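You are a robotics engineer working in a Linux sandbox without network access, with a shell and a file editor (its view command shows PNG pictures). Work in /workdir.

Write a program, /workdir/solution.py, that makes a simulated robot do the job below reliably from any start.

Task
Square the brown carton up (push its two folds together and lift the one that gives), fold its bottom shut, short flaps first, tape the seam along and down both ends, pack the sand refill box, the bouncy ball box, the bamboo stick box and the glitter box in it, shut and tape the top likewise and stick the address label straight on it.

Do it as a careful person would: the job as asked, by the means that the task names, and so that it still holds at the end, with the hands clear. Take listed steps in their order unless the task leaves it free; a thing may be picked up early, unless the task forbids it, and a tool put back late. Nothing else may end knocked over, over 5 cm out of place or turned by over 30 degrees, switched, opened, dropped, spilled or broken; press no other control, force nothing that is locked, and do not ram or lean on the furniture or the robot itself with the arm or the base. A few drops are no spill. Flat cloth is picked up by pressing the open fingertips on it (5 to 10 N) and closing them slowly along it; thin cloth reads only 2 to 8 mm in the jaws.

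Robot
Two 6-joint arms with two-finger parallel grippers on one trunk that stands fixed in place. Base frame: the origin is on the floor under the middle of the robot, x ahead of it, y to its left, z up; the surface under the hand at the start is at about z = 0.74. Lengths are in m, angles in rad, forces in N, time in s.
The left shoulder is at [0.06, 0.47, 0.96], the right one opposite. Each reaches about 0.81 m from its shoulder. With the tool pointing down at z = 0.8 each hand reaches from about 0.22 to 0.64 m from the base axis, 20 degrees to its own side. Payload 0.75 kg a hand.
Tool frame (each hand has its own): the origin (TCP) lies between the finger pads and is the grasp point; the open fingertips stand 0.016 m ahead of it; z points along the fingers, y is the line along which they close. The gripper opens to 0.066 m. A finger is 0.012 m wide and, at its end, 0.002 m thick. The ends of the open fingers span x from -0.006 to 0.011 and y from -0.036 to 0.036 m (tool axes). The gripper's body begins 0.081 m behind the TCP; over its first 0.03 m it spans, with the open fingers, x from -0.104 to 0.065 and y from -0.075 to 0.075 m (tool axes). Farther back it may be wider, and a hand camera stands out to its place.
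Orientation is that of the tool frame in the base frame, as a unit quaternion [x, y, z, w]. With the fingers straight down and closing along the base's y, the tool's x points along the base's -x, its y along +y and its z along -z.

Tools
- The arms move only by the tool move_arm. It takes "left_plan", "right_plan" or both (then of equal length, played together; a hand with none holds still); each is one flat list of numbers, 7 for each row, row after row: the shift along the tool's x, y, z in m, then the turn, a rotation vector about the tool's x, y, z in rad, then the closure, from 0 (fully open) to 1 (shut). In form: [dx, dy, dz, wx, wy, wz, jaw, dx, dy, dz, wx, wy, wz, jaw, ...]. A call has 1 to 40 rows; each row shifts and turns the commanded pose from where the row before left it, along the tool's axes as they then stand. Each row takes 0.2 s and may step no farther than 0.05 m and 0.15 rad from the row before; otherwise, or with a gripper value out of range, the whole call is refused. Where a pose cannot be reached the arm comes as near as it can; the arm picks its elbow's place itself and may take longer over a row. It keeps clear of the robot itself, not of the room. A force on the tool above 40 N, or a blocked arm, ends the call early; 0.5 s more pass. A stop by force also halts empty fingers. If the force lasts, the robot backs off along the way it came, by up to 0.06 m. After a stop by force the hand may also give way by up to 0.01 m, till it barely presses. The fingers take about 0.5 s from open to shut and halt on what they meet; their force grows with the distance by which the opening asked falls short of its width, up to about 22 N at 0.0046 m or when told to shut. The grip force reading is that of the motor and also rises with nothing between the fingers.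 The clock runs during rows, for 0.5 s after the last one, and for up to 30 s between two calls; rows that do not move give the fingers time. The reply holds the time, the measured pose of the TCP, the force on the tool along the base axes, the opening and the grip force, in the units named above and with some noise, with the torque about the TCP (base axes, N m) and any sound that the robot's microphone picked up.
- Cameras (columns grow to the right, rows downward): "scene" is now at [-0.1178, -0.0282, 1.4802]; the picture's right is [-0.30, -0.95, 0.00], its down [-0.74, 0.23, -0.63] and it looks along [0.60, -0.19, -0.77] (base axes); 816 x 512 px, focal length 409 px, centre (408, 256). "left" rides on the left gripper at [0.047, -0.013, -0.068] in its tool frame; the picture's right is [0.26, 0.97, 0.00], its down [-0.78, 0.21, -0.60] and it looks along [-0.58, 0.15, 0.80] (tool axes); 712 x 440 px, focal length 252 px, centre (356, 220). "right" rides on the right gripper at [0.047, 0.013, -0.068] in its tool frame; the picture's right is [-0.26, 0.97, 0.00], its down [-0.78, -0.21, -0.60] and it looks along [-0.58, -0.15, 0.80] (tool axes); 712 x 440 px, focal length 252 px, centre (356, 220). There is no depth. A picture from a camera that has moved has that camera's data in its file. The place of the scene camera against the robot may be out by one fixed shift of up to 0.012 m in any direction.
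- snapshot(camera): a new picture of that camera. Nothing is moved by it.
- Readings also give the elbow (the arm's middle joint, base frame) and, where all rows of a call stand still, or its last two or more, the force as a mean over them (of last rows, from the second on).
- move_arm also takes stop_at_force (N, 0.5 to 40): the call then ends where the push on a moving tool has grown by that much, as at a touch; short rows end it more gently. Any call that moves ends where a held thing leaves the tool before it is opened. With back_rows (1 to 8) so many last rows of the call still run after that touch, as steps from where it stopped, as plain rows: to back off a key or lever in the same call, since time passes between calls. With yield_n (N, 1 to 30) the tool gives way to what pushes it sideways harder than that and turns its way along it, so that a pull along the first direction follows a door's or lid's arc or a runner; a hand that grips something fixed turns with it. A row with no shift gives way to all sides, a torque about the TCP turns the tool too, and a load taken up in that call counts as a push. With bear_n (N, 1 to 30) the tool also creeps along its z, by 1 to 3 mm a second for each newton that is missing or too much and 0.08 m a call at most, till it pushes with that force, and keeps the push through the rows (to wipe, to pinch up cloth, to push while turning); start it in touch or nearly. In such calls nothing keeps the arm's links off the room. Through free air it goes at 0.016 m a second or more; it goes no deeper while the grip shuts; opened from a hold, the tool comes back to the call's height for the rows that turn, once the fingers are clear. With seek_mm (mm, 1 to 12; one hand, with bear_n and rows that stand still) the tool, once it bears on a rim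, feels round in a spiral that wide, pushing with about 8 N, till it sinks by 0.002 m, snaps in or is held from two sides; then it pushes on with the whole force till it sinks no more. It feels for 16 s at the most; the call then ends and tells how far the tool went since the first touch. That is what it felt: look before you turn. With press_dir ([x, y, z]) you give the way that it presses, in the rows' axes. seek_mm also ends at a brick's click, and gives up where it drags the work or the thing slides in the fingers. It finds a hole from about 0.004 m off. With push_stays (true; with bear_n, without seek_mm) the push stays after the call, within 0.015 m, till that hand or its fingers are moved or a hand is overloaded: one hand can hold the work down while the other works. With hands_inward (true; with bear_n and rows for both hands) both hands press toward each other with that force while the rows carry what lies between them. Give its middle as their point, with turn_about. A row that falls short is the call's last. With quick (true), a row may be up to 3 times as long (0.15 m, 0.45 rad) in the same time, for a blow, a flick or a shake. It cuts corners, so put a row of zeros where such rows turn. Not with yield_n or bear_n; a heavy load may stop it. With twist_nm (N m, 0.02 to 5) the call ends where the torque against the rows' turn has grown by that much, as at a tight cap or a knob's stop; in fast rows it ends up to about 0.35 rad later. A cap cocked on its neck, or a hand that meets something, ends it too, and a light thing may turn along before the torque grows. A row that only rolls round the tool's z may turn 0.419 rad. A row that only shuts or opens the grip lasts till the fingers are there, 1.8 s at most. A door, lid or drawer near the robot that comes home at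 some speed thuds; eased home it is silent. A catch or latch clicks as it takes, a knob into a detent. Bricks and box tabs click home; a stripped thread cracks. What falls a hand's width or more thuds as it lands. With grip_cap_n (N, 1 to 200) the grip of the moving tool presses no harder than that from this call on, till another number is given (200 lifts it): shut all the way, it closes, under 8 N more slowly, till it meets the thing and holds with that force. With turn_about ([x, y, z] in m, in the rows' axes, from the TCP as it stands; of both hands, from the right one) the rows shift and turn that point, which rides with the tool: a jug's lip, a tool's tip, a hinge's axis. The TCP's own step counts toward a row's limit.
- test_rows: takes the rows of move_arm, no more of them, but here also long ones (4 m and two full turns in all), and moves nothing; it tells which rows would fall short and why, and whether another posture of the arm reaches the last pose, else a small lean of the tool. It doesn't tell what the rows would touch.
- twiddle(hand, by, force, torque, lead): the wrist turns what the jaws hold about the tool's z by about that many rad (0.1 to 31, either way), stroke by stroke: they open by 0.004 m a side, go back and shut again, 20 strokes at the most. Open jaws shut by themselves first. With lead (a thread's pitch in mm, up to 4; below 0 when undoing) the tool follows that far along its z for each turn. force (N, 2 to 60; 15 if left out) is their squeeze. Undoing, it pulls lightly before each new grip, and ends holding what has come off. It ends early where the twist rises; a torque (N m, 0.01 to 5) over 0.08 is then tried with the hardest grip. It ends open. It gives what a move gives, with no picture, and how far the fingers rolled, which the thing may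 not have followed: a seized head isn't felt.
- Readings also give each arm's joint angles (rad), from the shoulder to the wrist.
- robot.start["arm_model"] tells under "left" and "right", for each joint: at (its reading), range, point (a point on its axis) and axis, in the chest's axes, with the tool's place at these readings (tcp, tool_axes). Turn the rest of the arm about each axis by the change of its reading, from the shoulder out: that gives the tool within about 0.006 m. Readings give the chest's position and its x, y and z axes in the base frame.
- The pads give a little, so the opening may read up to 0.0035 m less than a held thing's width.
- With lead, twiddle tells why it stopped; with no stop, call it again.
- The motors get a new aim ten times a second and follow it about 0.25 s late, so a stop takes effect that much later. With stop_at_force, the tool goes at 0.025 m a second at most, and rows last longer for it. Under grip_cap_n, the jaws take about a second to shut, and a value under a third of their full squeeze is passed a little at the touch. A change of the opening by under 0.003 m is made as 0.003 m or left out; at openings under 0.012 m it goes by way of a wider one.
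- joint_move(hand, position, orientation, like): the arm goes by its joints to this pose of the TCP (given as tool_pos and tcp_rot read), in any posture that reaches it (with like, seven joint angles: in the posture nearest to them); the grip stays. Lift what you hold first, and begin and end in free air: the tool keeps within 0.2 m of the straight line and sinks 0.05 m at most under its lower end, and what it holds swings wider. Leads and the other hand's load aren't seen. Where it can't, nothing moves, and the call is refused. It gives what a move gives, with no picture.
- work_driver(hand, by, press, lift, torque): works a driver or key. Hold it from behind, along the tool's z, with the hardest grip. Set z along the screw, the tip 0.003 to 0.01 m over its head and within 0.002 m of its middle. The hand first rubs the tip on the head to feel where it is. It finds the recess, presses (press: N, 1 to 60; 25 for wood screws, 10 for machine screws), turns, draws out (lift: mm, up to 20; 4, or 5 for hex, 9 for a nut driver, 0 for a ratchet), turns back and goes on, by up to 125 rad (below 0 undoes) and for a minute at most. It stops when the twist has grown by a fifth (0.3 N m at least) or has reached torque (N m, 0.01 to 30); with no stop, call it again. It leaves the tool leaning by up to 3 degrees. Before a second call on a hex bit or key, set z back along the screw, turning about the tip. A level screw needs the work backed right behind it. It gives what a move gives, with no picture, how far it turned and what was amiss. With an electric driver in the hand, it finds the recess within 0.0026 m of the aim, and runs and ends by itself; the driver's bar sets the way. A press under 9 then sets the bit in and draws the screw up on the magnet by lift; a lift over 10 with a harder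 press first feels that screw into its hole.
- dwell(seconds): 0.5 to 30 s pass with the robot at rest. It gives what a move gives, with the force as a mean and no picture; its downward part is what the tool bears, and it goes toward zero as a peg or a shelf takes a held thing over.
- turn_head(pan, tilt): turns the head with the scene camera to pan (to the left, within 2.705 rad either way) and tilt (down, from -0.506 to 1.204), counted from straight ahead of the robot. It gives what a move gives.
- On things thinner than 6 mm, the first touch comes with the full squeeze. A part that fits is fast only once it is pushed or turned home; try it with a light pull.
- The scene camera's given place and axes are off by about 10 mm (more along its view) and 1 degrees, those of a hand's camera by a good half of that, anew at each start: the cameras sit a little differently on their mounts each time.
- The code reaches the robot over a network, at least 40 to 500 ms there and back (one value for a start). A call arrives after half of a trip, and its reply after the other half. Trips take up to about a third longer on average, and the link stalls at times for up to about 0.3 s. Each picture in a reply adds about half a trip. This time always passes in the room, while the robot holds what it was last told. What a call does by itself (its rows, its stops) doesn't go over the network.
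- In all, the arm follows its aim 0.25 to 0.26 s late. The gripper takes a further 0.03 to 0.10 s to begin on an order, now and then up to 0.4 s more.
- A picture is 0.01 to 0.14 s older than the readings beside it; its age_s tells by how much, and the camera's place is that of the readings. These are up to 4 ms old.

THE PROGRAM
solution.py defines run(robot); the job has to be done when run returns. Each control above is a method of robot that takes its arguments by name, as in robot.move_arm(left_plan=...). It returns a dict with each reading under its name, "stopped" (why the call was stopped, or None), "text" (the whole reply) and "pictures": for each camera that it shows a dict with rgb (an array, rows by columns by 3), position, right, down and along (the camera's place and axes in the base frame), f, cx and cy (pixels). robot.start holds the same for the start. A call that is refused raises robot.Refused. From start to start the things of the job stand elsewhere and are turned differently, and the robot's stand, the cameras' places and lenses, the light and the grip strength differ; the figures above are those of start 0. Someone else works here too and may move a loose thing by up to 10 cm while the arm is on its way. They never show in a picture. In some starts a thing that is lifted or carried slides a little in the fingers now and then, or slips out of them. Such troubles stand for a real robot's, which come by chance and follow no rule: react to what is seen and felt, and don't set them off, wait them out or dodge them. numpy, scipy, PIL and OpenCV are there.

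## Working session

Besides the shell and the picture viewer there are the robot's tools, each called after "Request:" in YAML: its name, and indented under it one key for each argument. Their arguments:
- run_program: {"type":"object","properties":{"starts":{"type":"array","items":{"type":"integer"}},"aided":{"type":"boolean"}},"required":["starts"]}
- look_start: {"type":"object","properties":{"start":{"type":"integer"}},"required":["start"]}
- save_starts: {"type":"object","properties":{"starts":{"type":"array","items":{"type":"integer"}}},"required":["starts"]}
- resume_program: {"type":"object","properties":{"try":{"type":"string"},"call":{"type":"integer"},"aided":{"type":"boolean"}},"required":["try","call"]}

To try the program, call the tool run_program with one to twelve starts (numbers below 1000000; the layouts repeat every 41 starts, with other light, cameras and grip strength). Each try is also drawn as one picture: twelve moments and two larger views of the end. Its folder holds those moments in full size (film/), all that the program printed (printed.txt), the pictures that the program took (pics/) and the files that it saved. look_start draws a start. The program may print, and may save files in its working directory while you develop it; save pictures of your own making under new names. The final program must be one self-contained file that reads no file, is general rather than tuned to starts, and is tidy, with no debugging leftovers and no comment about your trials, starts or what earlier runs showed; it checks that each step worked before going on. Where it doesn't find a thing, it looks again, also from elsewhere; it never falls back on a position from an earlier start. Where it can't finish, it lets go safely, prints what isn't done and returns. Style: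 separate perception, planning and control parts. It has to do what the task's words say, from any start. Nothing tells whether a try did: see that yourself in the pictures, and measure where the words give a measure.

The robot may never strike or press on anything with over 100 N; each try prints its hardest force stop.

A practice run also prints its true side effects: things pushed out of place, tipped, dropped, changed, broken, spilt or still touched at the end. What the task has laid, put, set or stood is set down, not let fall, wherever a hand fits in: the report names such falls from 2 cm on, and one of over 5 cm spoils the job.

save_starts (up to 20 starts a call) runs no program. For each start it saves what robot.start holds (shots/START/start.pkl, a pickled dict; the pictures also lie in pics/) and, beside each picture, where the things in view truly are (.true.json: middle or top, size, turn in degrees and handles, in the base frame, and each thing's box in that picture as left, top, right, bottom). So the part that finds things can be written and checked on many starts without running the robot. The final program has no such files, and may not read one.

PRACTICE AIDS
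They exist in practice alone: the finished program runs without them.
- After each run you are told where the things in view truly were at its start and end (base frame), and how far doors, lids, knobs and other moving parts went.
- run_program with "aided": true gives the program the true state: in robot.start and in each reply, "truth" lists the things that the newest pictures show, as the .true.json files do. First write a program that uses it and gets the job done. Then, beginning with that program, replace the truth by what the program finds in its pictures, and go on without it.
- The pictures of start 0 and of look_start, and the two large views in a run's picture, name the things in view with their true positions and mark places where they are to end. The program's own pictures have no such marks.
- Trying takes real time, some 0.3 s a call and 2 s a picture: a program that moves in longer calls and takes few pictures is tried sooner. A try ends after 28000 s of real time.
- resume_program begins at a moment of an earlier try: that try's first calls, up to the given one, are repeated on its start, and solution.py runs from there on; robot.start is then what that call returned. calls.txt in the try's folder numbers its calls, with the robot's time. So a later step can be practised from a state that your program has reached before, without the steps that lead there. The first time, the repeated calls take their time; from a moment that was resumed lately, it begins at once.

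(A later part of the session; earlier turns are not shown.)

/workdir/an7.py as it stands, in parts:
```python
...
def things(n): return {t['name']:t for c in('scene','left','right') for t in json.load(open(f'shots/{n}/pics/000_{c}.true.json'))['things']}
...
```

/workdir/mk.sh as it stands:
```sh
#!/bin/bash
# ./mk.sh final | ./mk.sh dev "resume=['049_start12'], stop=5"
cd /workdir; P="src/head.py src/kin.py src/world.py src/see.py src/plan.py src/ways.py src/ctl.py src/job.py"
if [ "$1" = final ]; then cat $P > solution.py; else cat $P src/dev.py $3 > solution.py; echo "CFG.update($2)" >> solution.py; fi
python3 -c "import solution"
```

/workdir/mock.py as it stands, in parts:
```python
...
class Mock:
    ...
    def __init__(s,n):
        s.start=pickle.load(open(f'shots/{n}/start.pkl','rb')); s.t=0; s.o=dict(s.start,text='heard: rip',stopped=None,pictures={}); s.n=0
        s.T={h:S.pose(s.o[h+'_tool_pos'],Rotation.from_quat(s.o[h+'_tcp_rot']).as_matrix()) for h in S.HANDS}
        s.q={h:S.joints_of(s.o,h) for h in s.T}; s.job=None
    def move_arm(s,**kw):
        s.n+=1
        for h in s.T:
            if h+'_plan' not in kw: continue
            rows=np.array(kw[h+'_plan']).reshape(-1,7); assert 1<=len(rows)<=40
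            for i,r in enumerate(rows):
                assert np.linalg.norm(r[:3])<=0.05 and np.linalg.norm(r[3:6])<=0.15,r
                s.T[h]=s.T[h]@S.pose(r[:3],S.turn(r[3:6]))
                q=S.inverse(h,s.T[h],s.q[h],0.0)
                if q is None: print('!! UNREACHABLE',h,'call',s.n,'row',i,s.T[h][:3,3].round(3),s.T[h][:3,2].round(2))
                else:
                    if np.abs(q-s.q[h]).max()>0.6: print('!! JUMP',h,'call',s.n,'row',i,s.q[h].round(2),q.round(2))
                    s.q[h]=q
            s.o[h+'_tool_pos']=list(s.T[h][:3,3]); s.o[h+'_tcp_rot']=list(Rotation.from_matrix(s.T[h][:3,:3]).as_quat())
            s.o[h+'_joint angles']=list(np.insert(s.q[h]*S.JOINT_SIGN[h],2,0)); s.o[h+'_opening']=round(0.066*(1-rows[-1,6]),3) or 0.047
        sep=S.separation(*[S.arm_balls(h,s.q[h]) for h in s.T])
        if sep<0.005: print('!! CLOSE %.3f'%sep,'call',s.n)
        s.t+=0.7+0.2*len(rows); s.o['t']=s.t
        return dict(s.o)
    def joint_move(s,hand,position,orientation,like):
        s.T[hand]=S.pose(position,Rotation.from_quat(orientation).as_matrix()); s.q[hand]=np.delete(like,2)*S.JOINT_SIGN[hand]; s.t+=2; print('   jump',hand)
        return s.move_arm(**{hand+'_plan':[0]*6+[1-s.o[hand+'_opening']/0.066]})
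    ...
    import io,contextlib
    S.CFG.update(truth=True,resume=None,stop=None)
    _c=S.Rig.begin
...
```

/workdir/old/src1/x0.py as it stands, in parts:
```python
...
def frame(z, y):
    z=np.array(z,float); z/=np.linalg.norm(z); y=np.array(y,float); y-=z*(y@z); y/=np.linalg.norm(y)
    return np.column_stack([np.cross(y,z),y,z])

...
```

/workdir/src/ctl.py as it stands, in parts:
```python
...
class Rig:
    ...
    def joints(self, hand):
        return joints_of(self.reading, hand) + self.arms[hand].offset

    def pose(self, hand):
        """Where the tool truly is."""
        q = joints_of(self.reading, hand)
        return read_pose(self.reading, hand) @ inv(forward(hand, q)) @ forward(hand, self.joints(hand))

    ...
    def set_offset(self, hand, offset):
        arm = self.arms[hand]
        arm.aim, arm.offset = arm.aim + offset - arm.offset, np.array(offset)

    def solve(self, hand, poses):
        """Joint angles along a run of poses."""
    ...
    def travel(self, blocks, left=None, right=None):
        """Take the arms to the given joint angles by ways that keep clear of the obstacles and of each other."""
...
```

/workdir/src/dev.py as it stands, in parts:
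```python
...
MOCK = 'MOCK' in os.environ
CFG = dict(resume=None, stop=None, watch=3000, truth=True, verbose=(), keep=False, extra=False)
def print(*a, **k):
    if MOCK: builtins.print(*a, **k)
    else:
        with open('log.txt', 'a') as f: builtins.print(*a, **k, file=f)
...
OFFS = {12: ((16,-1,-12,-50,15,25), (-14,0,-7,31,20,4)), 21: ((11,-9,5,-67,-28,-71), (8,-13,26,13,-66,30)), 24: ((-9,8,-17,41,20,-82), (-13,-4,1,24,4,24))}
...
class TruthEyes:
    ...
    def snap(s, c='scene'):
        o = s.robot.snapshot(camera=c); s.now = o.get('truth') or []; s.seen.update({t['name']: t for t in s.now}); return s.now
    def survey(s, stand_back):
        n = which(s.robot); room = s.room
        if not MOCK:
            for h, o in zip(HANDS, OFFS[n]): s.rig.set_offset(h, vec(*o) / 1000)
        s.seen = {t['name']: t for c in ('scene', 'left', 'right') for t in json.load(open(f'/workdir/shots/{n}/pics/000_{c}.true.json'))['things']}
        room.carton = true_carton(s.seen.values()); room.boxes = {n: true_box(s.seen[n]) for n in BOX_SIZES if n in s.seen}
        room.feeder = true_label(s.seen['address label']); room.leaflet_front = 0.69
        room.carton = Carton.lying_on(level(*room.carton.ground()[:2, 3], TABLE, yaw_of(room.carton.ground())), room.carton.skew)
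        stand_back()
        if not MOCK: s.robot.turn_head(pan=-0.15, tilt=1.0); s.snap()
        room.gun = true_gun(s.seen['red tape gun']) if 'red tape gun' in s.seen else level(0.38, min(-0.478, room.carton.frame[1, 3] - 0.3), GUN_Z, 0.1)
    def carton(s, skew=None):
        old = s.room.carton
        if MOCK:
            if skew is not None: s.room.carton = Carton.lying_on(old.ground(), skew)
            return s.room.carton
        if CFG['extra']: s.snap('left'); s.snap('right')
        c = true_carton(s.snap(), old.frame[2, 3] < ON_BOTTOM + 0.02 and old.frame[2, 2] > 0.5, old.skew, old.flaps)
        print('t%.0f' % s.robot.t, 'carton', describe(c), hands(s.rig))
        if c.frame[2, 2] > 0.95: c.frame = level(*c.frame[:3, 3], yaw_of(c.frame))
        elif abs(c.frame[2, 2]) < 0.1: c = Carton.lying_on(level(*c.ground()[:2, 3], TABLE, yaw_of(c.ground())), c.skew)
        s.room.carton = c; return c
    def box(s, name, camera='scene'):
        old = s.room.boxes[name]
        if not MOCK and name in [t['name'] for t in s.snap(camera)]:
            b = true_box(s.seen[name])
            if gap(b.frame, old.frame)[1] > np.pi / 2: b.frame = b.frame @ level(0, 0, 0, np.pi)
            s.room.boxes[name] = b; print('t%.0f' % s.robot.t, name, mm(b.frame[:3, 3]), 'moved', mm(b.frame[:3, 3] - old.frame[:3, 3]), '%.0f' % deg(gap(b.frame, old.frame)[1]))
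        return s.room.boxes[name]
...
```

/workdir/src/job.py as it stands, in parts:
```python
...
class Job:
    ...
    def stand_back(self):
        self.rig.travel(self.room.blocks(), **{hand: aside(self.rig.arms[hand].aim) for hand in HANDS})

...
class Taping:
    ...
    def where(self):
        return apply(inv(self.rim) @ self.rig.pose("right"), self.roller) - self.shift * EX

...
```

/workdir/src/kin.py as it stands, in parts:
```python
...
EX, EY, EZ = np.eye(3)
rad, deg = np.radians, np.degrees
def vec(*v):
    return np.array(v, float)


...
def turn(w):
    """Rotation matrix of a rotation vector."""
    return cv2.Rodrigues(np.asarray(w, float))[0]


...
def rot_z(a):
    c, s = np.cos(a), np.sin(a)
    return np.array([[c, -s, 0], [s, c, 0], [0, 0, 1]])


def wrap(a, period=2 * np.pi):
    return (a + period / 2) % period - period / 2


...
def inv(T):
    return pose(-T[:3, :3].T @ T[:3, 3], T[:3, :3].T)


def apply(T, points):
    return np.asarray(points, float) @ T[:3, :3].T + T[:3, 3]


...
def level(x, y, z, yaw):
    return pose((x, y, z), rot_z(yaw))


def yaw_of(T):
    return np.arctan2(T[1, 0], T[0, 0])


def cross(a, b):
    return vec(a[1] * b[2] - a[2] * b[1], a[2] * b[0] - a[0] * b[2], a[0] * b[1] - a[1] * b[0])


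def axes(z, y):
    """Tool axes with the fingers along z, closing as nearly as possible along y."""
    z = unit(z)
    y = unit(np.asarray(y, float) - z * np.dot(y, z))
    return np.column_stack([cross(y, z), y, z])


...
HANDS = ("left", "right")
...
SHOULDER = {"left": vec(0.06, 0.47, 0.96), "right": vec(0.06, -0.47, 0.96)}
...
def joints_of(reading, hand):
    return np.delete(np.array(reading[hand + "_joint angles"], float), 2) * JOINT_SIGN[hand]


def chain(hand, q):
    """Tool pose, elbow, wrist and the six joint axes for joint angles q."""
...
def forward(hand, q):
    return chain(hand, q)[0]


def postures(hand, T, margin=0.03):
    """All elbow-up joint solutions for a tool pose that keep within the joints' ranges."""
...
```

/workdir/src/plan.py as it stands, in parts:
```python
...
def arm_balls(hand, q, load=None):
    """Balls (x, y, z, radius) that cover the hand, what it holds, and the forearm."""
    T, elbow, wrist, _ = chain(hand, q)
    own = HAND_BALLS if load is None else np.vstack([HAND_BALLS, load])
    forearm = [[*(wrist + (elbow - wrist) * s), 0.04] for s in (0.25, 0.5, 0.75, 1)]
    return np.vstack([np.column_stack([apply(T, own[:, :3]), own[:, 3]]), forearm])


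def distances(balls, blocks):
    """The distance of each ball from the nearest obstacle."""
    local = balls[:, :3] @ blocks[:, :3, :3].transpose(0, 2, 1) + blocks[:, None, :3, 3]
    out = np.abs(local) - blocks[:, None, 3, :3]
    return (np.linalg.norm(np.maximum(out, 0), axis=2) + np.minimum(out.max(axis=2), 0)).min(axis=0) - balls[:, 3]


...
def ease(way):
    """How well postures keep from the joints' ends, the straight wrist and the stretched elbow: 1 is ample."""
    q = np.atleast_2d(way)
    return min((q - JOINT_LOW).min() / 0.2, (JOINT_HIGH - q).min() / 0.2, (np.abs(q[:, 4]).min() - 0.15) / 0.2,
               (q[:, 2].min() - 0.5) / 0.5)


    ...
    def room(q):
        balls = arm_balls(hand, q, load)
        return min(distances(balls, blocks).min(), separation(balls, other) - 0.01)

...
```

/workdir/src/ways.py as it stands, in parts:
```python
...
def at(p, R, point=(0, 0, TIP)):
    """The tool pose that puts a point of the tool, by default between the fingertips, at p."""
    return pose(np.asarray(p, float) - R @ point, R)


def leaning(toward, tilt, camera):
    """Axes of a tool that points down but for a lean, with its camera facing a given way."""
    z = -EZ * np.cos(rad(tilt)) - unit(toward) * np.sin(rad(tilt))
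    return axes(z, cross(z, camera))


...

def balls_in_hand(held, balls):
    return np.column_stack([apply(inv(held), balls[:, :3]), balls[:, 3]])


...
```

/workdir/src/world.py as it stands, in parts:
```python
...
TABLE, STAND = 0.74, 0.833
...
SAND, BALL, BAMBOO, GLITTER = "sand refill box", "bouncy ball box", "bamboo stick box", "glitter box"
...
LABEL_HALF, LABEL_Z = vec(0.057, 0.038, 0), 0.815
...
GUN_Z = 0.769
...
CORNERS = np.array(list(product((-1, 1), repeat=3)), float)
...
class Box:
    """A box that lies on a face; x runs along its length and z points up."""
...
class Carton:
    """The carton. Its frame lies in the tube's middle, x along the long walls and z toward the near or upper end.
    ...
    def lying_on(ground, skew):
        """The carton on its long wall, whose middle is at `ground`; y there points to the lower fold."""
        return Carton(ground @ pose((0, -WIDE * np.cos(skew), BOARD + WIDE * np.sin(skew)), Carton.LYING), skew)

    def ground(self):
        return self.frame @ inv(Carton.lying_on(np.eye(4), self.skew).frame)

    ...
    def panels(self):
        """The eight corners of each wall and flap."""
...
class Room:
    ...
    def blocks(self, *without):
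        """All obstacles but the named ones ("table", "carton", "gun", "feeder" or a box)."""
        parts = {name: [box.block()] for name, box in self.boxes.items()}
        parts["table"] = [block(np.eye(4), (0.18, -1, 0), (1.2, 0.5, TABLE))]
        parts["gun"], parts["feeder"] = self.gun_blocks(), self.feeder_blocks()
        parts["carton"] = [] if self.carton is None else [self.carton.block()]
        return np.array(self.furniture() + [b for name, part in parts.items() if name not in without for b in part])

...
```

View /tmp/a.png

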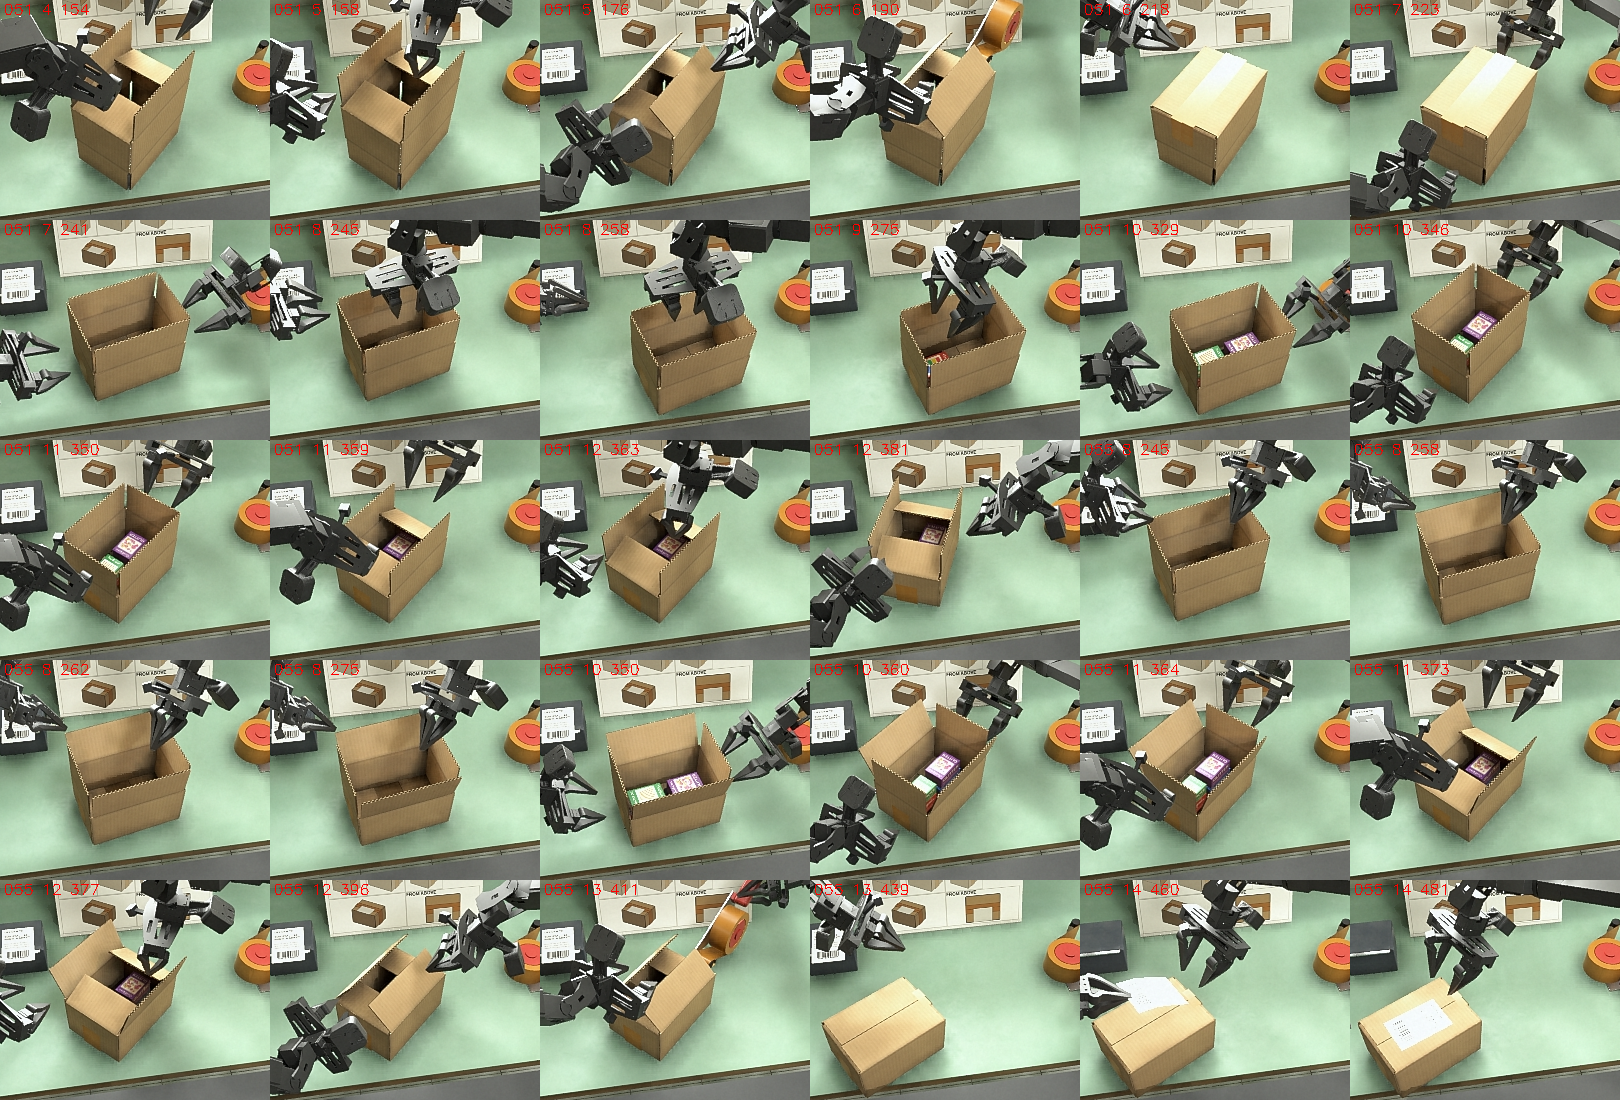

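```bash
cd /workdir; cat > src/see.py <<'E'


# ---------------------------------------------------- perception: pictures

COLOURS = {"card": (-60, 26, 0.17), "tape": (-60, 20, 0.56), "red": (-12, 20, 0.3), "blue": (135, 35, 0.2),
           "green": (-148, 24, 0.34), "purple": (52, 32, 0.17), "table": (-130, 36, 0.09)}  # hue, its tolerance, least saturation
BOX_COLOURS = {SAND: "red", BALL: "blue", BAMBOO: "green", GLITTER: "purple"}
CALIBRATION = {"left": slice(0, 12), "right": slice(12, 24), "scene": slice(24, 30)}  # joint offsets, then the camera's mount
CALIBRATION_SPREAD = np.r_[np.tile(np.repeat((0.015, 0.05, 0.004, 0.01), 3), 2), np.repeat((0.013, 0.018), 3)]
FINGER = np.array([[x, y, z] for z, xs, ys in ((0.019, (-0.009, 0.013), (-0.003, 0.006)), (-0.045, (-0.024, 0.024), (-0.003, 0.03)))
                   for x in xs for y in ys])
FINGER_ROOT = np.array(list(product((-0.045, 0.02), (0.0, 0.055), (-0.045, -0.066))))
STAND_EDGE = np.array(list(product((0.125, 0.191), (-0.7, 0.7), (STAND - 0.01, STAND + 0.003))))


def ramp(v, width):
    return np.clip(v / width + 0.5, 0, 1)


def twist(v):
    return pose(v[:3], turn(v[3:]))


def sample(image, uv):
    uv = np.asarray(uv, np.float32) - 0.5
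    return cv2.remap(image, uv[..., 0], uv[..., 1], cv2.INTER_LINEAR, borderMode=cv2.BORDER_REPLICATE)


class View:
    """A picture, where it was taken from, and what the robot hides in it."""

    def __init__(self, camera, reading, calibration, loads):
        picture = reading["pictures"][camera]
        self.camera, self.f, self.centre = camera, picture["f"], vec(picture["cx"], picture["cy"])
        self.given = pose(picture["position"], axes(picture["along"], picture["down"]))
        self.joints = {hand: joints_of(reading, hand) for hand in HANDS}
        self.openings = {hand: reading[hand + "_opening"] for hand in HANDS}
        self.rgb = cv2.GaussianBlur(np.asarray(picture["rgb"], np.float32), (0, 0), 0.7)
        red, green, blue = np.moveaxis(np.log(self.rgb + 8), 2, 0)
        self.hue, self.saturation = deg(np.arctan2(blue - green, red - green)), np.hypot(blue - green, red - green)
        self.brightness, self.masks, self.loads = self.rgb.max(axis=2), {}, loads
        self.calibrate(calibration)

    def placed(self, calibration):
        """The way from the base frame into the camera's."""
        own = calibration[CALIBRATION[self.camera]]
        T = self.given @ twist(own[-6:])
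        if self.camera in HANDS:
            q = self.joints[self.camera]
            T = forward(self.camera, q + own[:6]) @ inv(forward(self.camera, q)) @ T
        return inv(T)

    def calibrate(self, calibration):
        self.inward = self.placed(calibration)
        self.blind = self.painted(apply(self.inward, [STAND_EDGE] if self.camera == "scene" else np.zeros((0, 8, 3))))
        for hand in HANDS:
            q = self.joints[hand] + calibration[CALIBRATION[hand]][:6]
            T, elbow, wrist, _ = chain(hand, q)
            fingers = [(part + (0, self.openings[hand] / 2, 0)) * (1, s, 1) for s in (1, -1) for part in (FINGER, FINGER_ROOT)]
            self.blind |= self.painted(apply(self.inward @ T, fingers))
            if hand != self.camera:
                links = [[*(a + (b - a) * s), 0.04] for a, b in ((wrist, elbow), (elbow, SHOULDER[hand])) for s in np.linspace(0, 1, 9)]
                balls = np.vstack([arm_balls(hand, q, self.loads[hand])[7:], links])
                self.blind |= self.painted(apply(self.inward, balls[:, None, :3] + CORNERS * (0.85 * balls[:, 3] + 0.004)[:, None, None]))
        self.blind[[0, -1]] = self.blind[:, [0, -1]] = 1

    def pixels(self, points):
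        """Pixels of points in the camera's frame."""
        return self.centre + self.f * points[..., :2] / np.maximum(points[..., 2:], 0.004)

    def on_plane(self, uv, z):
        """The point at height z that is seen at a pixel."""
        T = inv(self.inward)
        ray = T[:3, :3] @ (*((uv - self.centre) / self.f), 1)
        return T[:3, 3] + ray * (z - T[2, 3]) / ray[2]

    def painted(self, parts, shrink=1):
        """A mask of convex parts that are given in the camera's frame."""
        mask = np.zeros([n // shrink for n in self.hue.shape], np.uint8)
        parts = parts[parts[..., 2].max(axis=1) > 0.01]
        for corners in np.clip((self.pixels(parts) / shrink - 0.5) * 8, -1e5, 1e5).astype(np.int32):
            cv2.fillConvexPoly(mask, cv2.convexHull(corners), 1, shift=3)
        return mask

    def mask(self, colour):
        """How surely each pixel has the colour."""
        if colour not in self.masks:
            if colour == "white":
                mask = ramp(0.15 - self.saturation, 0.08) * ramp(self.brightness - 135, 50)
            else:
                hue, tolerance, least = COLOURS[colour]
                mask = ramp(tolerance - np.abs(wrap(self.hue - hue, 360)), 10) * ramp(self.saturation - least, 0.08)
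            if colour == "table":
                mask *= 1 - self.mask("green")
            if colour == "card":
                mask = np.maximum(mask, ramp(self.rgb[..., 0] - 250, 6) * ramp(self.saturation - 0.03, 0.04))
            self.masks[colour] = mask.astype(np.float32)
        return self.masks[colour]

    def overlap(self, shapes):
        """How well the shapes (colour, parts) cover pixels of their colours, in pixels."""
        total = 0.0
        for colour, parts in shapes:
            if (colour, 2) not in self.masks:
                worth = (1.25 * self.mask(colour) - 0.25 - 0.75 * self.mask("table")) * (1 - self.blind)
                self.masks[colour, 2] = cv2.resize(worth, None, fx=0.5, fy=0.5, interpolation=cv2.INTER_AREA)
            covered = self.painted(apply(self.inward, parts), 2)
            total += 4 * cv2.mean(self.masks[colour, 2], covered)[0] * cv2.countNonZero(covered)
        return total

    def blobs(self, colour, most=5):
        """The middles of the largest patches of a colour."""
        mask = cv2.morphologyEx(((self.mask(colour) > 0.5) & (self.blind == 0)).astype(np.uint8), cv2.MORPH_CLOSE, np.ones((5, 5)))
        _, _, stats, middles = cv2.connectedComponentsWithStats(mask)
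        return [middles[i] + 0.5 for i in 1 + np.argsort(-stats[1:, cv2.CC_STAT_AREA])[:most] if stats[i, cv2.CC_STAT_AREA] > 30]


# ------------------------------------------------ perception: fitting shapes

class Outline:
    """Points on the visible outline of convex parts (in the camera's frame), and the picture's edges near them."""

    def __init__(self, view, colour, parts, spacing=0.006):
        self.view, self.colour = view, colour
        i, j = np.triu_indices(parts.shape[1], 1)
        planes = np.cross(parts[:, i], parts[:, j])
        planes /= np.linalg.norm(planes, axis=2, keepdims=True) + 1e-12
        sides = planes @ parts.transpose(0, 2, 1)
        facing = (sides.max(axis=2) < 1e-7).astype(int) - (sides.min(axis=2) > -1e-7)
        part, edge = np.nonzero(facing)
        counts = np.round(np.linalg.norm(parts[part, i[edge]] - parts[part, j[edge]], axis=1) / spacing - 0.2).astype(int)
        share = np.concatenate([np.zeros(0)] + [(np.arange(n) + 0.5) / n for n in counts])
        part, edge = np.repeat(part, counts), np.repeat(edge, counts)
        self.part, self.ends, self.share = part, (i[edge], j[edge]), share[:, None]
        outward, points = planes[part, edge] * facing[part, edge, None], self.points(parts)
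        uv, (rows, columns) = view.pixels(points), view.blind.shape
        seen = (points[:, 2] > 0.03) & (view.blind[np.clip(uv[:, 1], 0, rows - 1).astype(int), np.clip(uv[:, 0], 0, columns - 1).astype(int)] == 0)
        behind = np.full(len(part), np.inf)
        if len(parts) > 1:
            behind = self.depth_behind(parts, points + outward * (0.002 + 1.5 * points[:, 2:] / view.f))
        keep = seen & (behind > 0.012)
        self.part, self.ends, self.share = part[keep], (i[edge][keep], j[edge][keep]), self.share[keep]
        self.uv, self.depth, self.outer = uv[keep], points[keep, 2], np.isinf(behind[keep])
        self.normal = outward[keep, :2] / np.linalg.norm(outward[keep, :2], axis=1, keepdims=True)

    def points(self, parts):
        return parts[..., self.part, self.ends[0], :] * (1 - self.share) + parts[..., self.part, self.ends[1], :] * self.share

    @staticmethod
    def depth_behind(slabs, points):
        """How far behind each point its line of sight first meets one of the slabs."""
        into = np.linalg.inv((slabs[:, [4, 2, 1]] - slabs[:, :1]) / 2)
        origin, ray = -slabs.mean(axis=1, keepdims=True) @ into, points @ into + 1e-12
        a, b = (-1 - origin) / ray, (1 - origin) / ray
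        enter, leave = np.minimum(a, b).max(axis=2), np.maximum(a, b).min(axis=2)
        return (np.where((enter < leave) & (leave > 0), enter, np.inf).min(axis=0) - 1) * np.linalg.norm(points, axis=1)

    def match(self, reach):
        """For each point: how many pixels farther out the best edge within reach lies, and how clear it is (0 to 1)."""
        view, reach = self.view, int(reach)
        if len(self.uv) == 0:
            return np.zeros(0), np.zeros(0)
        across = np.arange(-reach - 4, reach + 5)
        lines = self.uv[:, None] + across[:, None] * self.normal[:, None]
        beside = (self.normal[:, ::-1] * (1.5, -1.5))[:, None]
        rgb, own, table = (sum(sample(image, lines + k * beside) for k in (-1, 0, 1)) / 3
                           for image in (view.rgb, view.mask(self.colour), view.mask("table")))
        step = np.linalg.norm(rgb[:, 2:] - rgb[:, :-2], axis=2) / (rgb[:, 1:-1].mean(axis=2) + 60)
        inside, outside = np.maximum(own[:, :-8], own[:, 2:-6]), np.minimum(own[:, 6:-2], own[:, 8:])
        change = inside * (1 - outside) * (0.5 + 0.5 * table[:, 6:-2]) * (1 - table[:, 2:-6])
        clear = (1 - np.exp(-step[:, 3:-3] / 0.15)) * np.where(self.outer[:, None], change, 0.6)
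        clear *= (sample(view.blind, lines)[:, 4:-4] == 0) & (step[:, 3:-3] >= np.maximum(step[:, 2:-4], step[:, 4:-2]))
        best, rows = np.argmax(clear * np.exp(-0.7 * (across[4:-4] / reach) ** 2), axis=1), np.arange(len(lines))
        a, b, c = (step[rows, best + k] for k in (2, 3, 4))
        return best - reach + np.clip(0.5 * (c - a) / np.maximum(2 * b - a - c, 1e-6), -0.5, 0.5), clear[rows, best]

    def agreement(self):
        """For each point: whether a clear edge lies on it."""
        offset, clear = self.match(4)
        return (clear > 0.12) & (np.abs(offset) < 1 + 0.002 * self.view.f / self.depth)


def refine(sights, x, spread, reaches):
    """Fit the numbers x to the pictures' edges. `sights(x)` lists (view, colour, parts in the camera's frame)."""
    free, first, x = np.nonzero(spread)[0], np.array(x, float), np.array(x, float)
    for reach in reaches:
        tries = [sights(x)] + [sights(x + 0.01 * spread * (np.arange(len(x)) == i)) for i in free]
        rows = []
        for k, sight in enumerate(tries[0]):
            outline, view = Outline(*sight), sight[0]
            offset, clear = outline.match(reach * (0.5 if view.camera == "scene" else 1) + 1)
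            moved = ((view.pixels(outline.points(np.array([t[k][2] for t in tries[1:]]))) - outline.uv) * outline.normal).sum(axis=2)
            noise = np.hypot(0.6, np.where(outline.outer, 0.001, 0.003) * view.f / outline.depth)
            rows.append(np.column_stack([100 * moved.T / noise[:, None], offset / noise, 0.1 * reach / noise, clear * (clear > 0.1)]))
        rows = np.vstack(rows)
        J, miss, slack, clear = rows[:, :-3], *rows[:, -3:].T
        change, prior = np.zeros(len(free)), (x - first)[free] / spread[free]
        for soft in (4, 2, 1, 1):
            weight = 0.15 * clear / (1 + ((miss - J @ change) / (soft * (1 + slack))) ** 2)
            change = np.linalg.solve(J.T @ (weight[:, None] * J) + np.eye(len(free)), J.T @ (weight * miss) - prior)
        x[free] += change * spread[free]
    return x


def climb(score, x, step):
    """A nearby x with a higher score."""
    x, step, best, halvings = np.array(x, float), np.array(step, float), score(x), 0
    for _ in range(16):
        before = best
        for i, sign in product(np.nonzero(step)[0], (1, -1)):
            y = x + sign * step * (np.arange(len(x)) == i)
            best, x = max((best, x), (score(y), y), key=lambda k: k[0])
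        if best == before:
            step, halvings = step / 2, halvings + 1
            if halvings == 3:
                break
    return x


class Model:
    """A thing that is built from a few numbers, of which the first three are its x, y and yaw."""

    def __init__(self, build, shapes_of, x, spread):
        self.build, self.shapes_of, self.x, self.spread = build, shapes_of, np.array(x, float), np.array(spread, float)

    def thing(self):
        return self.build(self.x)

    def shapes(self, x):
        return self.shapes_of(self.build(x))

    def sights(self, views, x):
        shapes = self.shapes(x)
        return [(view, colour, apply(view.inward, parts)) for view in views for colour, parts in shapes]

    def fit(self, views, reaches=(16, 8, 4, 3)):
        self.x = refine(partial(self.sights, views), self.x, self.spread, reaches)
        return self

    def support(self, views):
        """The share of the outline that the pictures bear out; low where little of it is in view."""
        outlines = [Outline(*sight) for sight in self.sights(views, self.x)]
        agree = np.concatenate([outline.agreement()[outline.outer] for outline in outlines])
        return agree.sum() / (len(agree) + 6)

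    def search(self, view, places, yaws):
        """Take the place and yaw at which the thing best covers its colours."""
        def score(x):
            return view.overlap(self.shapes(x))

        seeds = sorted((np.r_[place[:2], yaw, self.x[3:]] for place in places for yaw in yaws), key=score)[-3:]
        step = np.r_[0.012, 0.012, 0.12, 0.5 * self.spread[3:]]
        self.x = max((climb(score, seed, step) for seed in seeds), key=score, default=self.x)
        return self

    def scan(self, views, index, values, part):
        """Take the value of one number at which most of a part's outline meets edges."""
        def score(value):
            x = np.where(np.arange(len(self.x)) == index, value, self.x)
            outlines = [Outline(*sight) for sight in self.sights(views, x)]
            return sum((outline.agreement()[outline.part == part] - 0.45).sum() for outline in outlines)

        self.x[index] = max(values, key=lambda v: score(v) - 0.5 * ((v - self.x[index]) / self.spread[index]) ** 2)


def prism(middle, radius, *heights):
    return np.array([[[middle[0] + radius * np.cos(a), middle[1] + radius * np.sin(a), z]
                      for z in heights for a in np.linspace(0, 2 * np.pi, 24, endpoint=False)]])


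GUN_SHAPES = [("red", CORNERS[None] * (0.0715, 0.0105, 0.0155) + (0.0115, 0, 0)), ("red", prism((0.135, 0.0215), 0.037, 0.025)),
              ("tape", prism((0.135, 0.0215), 0.05, -0.024, 0.024))]
PLACE_SPREAD = (0.03, 0.03, 0.3)


def numbers(frame):
    return [frame[0, 3], frame[1, 3], yaw_of(frame)]


def gun_shapes(frame):
    return [(colour, apply(frame, parts)) for colour, parts in GUN_SHAPES]


def gun_model(frame):
    return Model(lambda x: level(x[0], x[1], GUN_Z, x[2]), gun_shapes, numbers(frame), PLACE_SPREAD)


def label_model(frame):
    corners = CORNERS[None, ::2] * LABEL_HALF
    return Model(lambda x: level(x[0], x[1], frame[2, 3], wrap(x[2], np.pi)), lambda T: [("white", apply(T, corners))],
                 numbers(frame), PLACE_SPREAD)


def box_model(name, box):
    return Model(lambda x: Box(level(x[0], x[1], box.frame[2, 3], x[2]), box.size),
                 lambda b: [(BOX_COLOURS[name], b.corners()[None])], numbers(box.frame), PLACE_SPREAD)


def carton_model(carton, skew_spread=0.04, flap_spread=4):
    def shapes(c):
        return [("card", c.panels())]

    if carton.lies():
        return Model(lambda x: Carton.lying_on(level(x[0], x[1], TABLE, x[2]), x[3]), shapes,
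                     numbers(carton.ground()) + [carton.skew], (*PLACE_SPREAD, skew_spread))
    return Model(lambda x: Carton(level(x[0], x[1], carton.frame[2, 3], x[2]), x[3], [x[4:], carton.flaps[1]]), shapes,
                 [*numbers(carton.frame), carton.skew, *carton.flaps[0]], np.r_[PLACE_SPREAD, skew_spread, np.ones(4) * flap_spread])


def calibrated(views, models, calibration):
    """Fit the calibration and the things' places to many pictures at once."""
    cuts = np.cumsum([len(calibration)] + [len(model.x) for model in models])[:-1]
    last = {}

    def remembered(key, function, x):
        if key not in last or not np.array_equal(last[key][0], x):
            last[key] = x, function()
        return last[key][1]

    def sights(x):
        own, *rest = np.split(x, cuts)
        shapes = [shape for model, y in zip(models, rest) for shape in remembered(model, partial(model.shapes, y), y)]
        inward = [remembered(view, partial(view.placed, own), own[CALIBRATION[view.camera]]) for view in views]
        return [(view, colour, apply(T, parts)) for view, T in zip(views, inward) for colour, parts in shapes]

    x = refine(sights, np.concatenate([calibration] + [model.x for model in models]),
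               np.concatenate([CALIBRATION_SPREAD] + [model.spread for model in models]), (45, 30, 18, 10, 6, 4, 3))
    calibration, *rest = np.split(x, cuts)
    for model, y in zip(models, rest):
        model.x = y
    return calibration
E
python3 - <<'E'
s=open('/workdir/src/world.py').read()
s=s.replace('''    def ground(self):''','''    def lies(self):
        return self.frame[2, 2] < 0.5

    def ground(self):''')
open('/workdir/src/world.py','w').write(s)
s=open('/workdir/src/ways.py').read()
s=s.replace('''def balls_in_hand(''','''def survey_postures(hand, target, blocks, q, count=6):
    """Postures, as unlike as can be, from which the hand's camera looks at the target."""
    found = []
    for azimuth, tilt, roll in product(rad(np.arange(0, 360, 45)), (12, 35, 52), rad(np.arange(0, 360, 40))):
        T = at(target, leaning(rot_z(azimuth) @ EX, tilt, rot_z(roll) @ EX), (-0.06, 0, 0.19))
        found += [p for p in postures(hand, T) if p[4] * q[4] > 0 and ease(p) > 0.7 and np.abs(p[[3, 5]]).max() < 2
                  and distances(arm_balls(hand, p), blocks).min() > 0.04]
    chosen, way = [], [q]
    for _ in range(min(count, len(found))):
        chosen.append(max(found, key=lambda p: min(np.linalg.norm((p - c) * (2, 2, 2, 1, 1.5, 0.6)) for c in chosen or [q])))
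    while chosen:
        way.append(chosen.pop(int(np.argmin([np.abs(c - way[-1]).max() for c in chosen]))))
    return way[1:]


def balls_in_hand(''')
open('/workdir/src/ways.py','w').write(s)
s=open('/workdir/src/dev.py').read()
s=s.replace('''        if not MOCK:
            for h, o in zip(HANDS, OFFS[n]): s.rig.set_offset(h, vec(*o) / 1000)''','''        if not MOCK and CFG['stop'] != 1:
            for h, o in zip(HANDS, OFFS[n]): s.rig.set_offset(h, vec(*o) / 1000)''')
s=s.replace('''    def carton(s, skew=None):''','''        if CFG['stop'] == 1:
            for h in HANDS:
                P = survey_postures(h, room.carton.frame[:3, 3], room.blocks(), s.rig.arms[h].aim); print(h, np.array(P))
                for q in P: s.rig.travel(room.blocks(), **{h: q}); s.snap(h)
                stand_back()
            s.snap()
    def carton(s, skew=None):''')
open('/workdir/src/dev.py','w').write(s)
E
./mk.sh dev "stop=1"; timeout 100 python3 mock.py 12 -v; timeout 300 python3 mock.py 0 1 3 8 14 22 28 17 | cut -c1-60
```

```text
## 0 look round: t0 call 0 pics 0 real 0
## 1 make room: t3 call 1 pics 0 real 0
## 2 square the carton up: t83 call 57 pics 0 real 0
   low merit {'left': 1.0, 'right': 0.3}
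## 3 stand the carton up: t148 call 86 pics 0 real 1
   jump left
## 4 fold the bottom's short flaps: t172 call 97 pics 0 real 1
## 5 fold the bottom's long flaps: t193 call 104 pics 0 real 1
## 6 tape the bottom: t229 call 121 pics 0 real 1
## 7 turn the carton over: t315 call 161 pics 0 real 2
## 8 spread the top flaps: t340 call 170 pics 0 real 2
## 9 pack the boxes: t368 call 181 pics 0 real 2
   low merit {'right': 0.42}
   low merit {'right': 0.16}
## 10 set the carton for shutting: t474 call 239 pics 0 real 2
## 11 fold the top's short flaps: t490 call 247 pics 0 real 3
## 12 fold the top's long flaps: t511 call 254 pics 0 real 3
## 13 tape the top: t548 call 271 pics 0 real 3
## 14 stick the label on: t631 call 310 pics 0 real 4
## 15 take the hands away: t678 call 328 pics 0 real 4
## done t683 call 329 real 4
0 t 130 2:dragged right [445 -90 740] 10 | 2:low merit {'lef
1 t 705 2:dragged right [445 -90 740] -10 | 3:jump left | 9:
3 t 699 2:dragged right [445 -90 740] -10 | 3:jump left | 9:
8 t 67 1:!! TROUBLE t67 make room the bouncy ball box is out
14 t 99 2:dragged right [460 -150 740] 10 | 2:low merit {'le
22 t 88 2:low merit {'left': -0.03, 'right': 1.0} | 2:!! TRO
28 t 100 0:!! UNREACHABLE left call 1 row 0 [ 0.353 -0.004 0
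17 t 690 2:dragged right [430 -120 740] -10 | 2:low merit {'
```

```bash
cd /workdir; sed -i "s/S.CFG.update(truth=True,resume=None,stop=None)/S.CFG.update(truth=True,resume=None,stop=int(os.environ.get('STOP',99)))/" mock.py; STOP=1 timeout 100 python3 mock.py 12 -v; STOP=1 timeout 300 python3 mock.py 0 1 3 8 14 22 28 17 21 24 -v| grep '##\|!!'
```

```text
## 0 look round: t0 call 0 pics 0 real 0
left [[-1.112  0.575  1.507  0.39   0.506 -0.3  ]
 [-0.905  0.724  1.084 -0.474  0.888 -0.976]
 [-1.228  0.729  1.151  0.376  0.733 -1.862]
 [-0.788  0.618  1.57  -1.26   0.623 -0.047]
 [-1.018  0.743  1.007  0.185  0.802  1.937]
 [-1.133  0.584  1.49   0.975  0.33   1.832]]
right [[ 0.664  0.372  1.468  0.178  1.177  1.643]
 [ 1.174  0.139  2.232 -0.909  0.735  1.441]
 [ 0.156  0.917  0.896  0.732  1.879  0.32 ]
 [-0.016  0.348  2.186  1.14   1.049 -1.072]
 [ 1.191  0.818  1.053 -0.817  1.685 -1.224]
 [ 1.292  0.344  1.996 -1.203  0.947 -1.956]]
## 1 make room: t57 call 28 pics 13 real 0
## 0 look round: t0 call 0 pics 0 real 0
## 1 make room: t59 call 28 pics 13 real 0
## 0 look round: t0 call 0 pics 0 real 0
## 1 make room: t59 call 29 pics 13 real 0
## 0 look round: t0 call 0 pics 0 real 0
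## 1 make room: t55 call 28 pics 13 real 0
## 0 look round: t0 call 0 pics 0 real 0
## 1 make room: t47 call 21 pics 9 real 0
## 0 look round: t0 call 0 pics 0 real 0
## 1 make room: t58 call 28 pics 13 real 0
## 0 look round: t0 call 0 pics 0 real 0
## 1 make room: t64 call 28 pics 13 real 0
## 0 look round: t0 call 0 pics 0 real 0
!! UNREACHABLE left call 1 row 0 [ 0.353 -0.004  0.996] [-0.  0. -1.]
## 1 make room: t36 call 15 pics 7 real 0
## 0 look round: t0 call 0 pics 0 real 0
## 1 make room: t54 call 28 pics 13 real 0
## 0 look round: t0 call 0 pics 0 real 0
## 1 make room: t57 call 28 pics 13 real 0
## 0 look round: t0 call 0 pics 0 real 0
## 1 make room: t57 call 28 pics 13 real 0
```

```bash
cd /workdir; python3 - <<'E'
s=open('/workdir/src/dev.py').read()
s=s.replace("P = survey_postures(h, room.carton.frame[:3, 3], room.blocks(), s.rig.arms[h].aim); print(h, np.array(P))","P = survey_postures(h, room.carton.frame[:3, 3], room.blocks(), s.rig.arms[h].aim)")
open('/workdir/src/dev.py','w').write(s)
s=open('/workdir/src/ways.py').read()
s=s.replace('''def survey_postures(hand, target, blocks, q, count=6):
    """Postures, as unlike as can be, from which the hand's camera looks at the target."""
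    found = []
''','''def survey_postures(hand, middle, blocks, q, count=6):
    """Postures, as unlike as can be, from which the hand's camera looks at its side of the things."""
    found, target = [], vec(middle[0], max(middle[1] + 0.07, 0) if hand == "left" else middle[1] - 0.03, TABLE)
''')
open('/workdir/src/ways.py','w').write(s)
E
./mk.sh dev "stop=1"; STOP=1 timeout 300 python3 mock.py 0 1 3 8 14 22 28 12 -v| grep '## 1\|!!'
```

```text
## 1 make room: t59 call 28 pics 13 real 0
## 1 make room: t58 call 28 pics 13 real 0
## 1 make room: t55 call 28 pics 13 real 0
## 1 make room: t60 call 28 pics 13 real 0
## 1 make room: t59 call 28 pics 13 real 0
## 1 make room: t57 call 28 pics 13 real 0
!! UNREACHABLE left call 1 row 0 [ 0.353 -0.004  0.996] [-0.  0. -1.]
## 1 make room: t58 call 28 pics 13 real 0
## 1 make room: t54 call 28 pics 13 real 0
```

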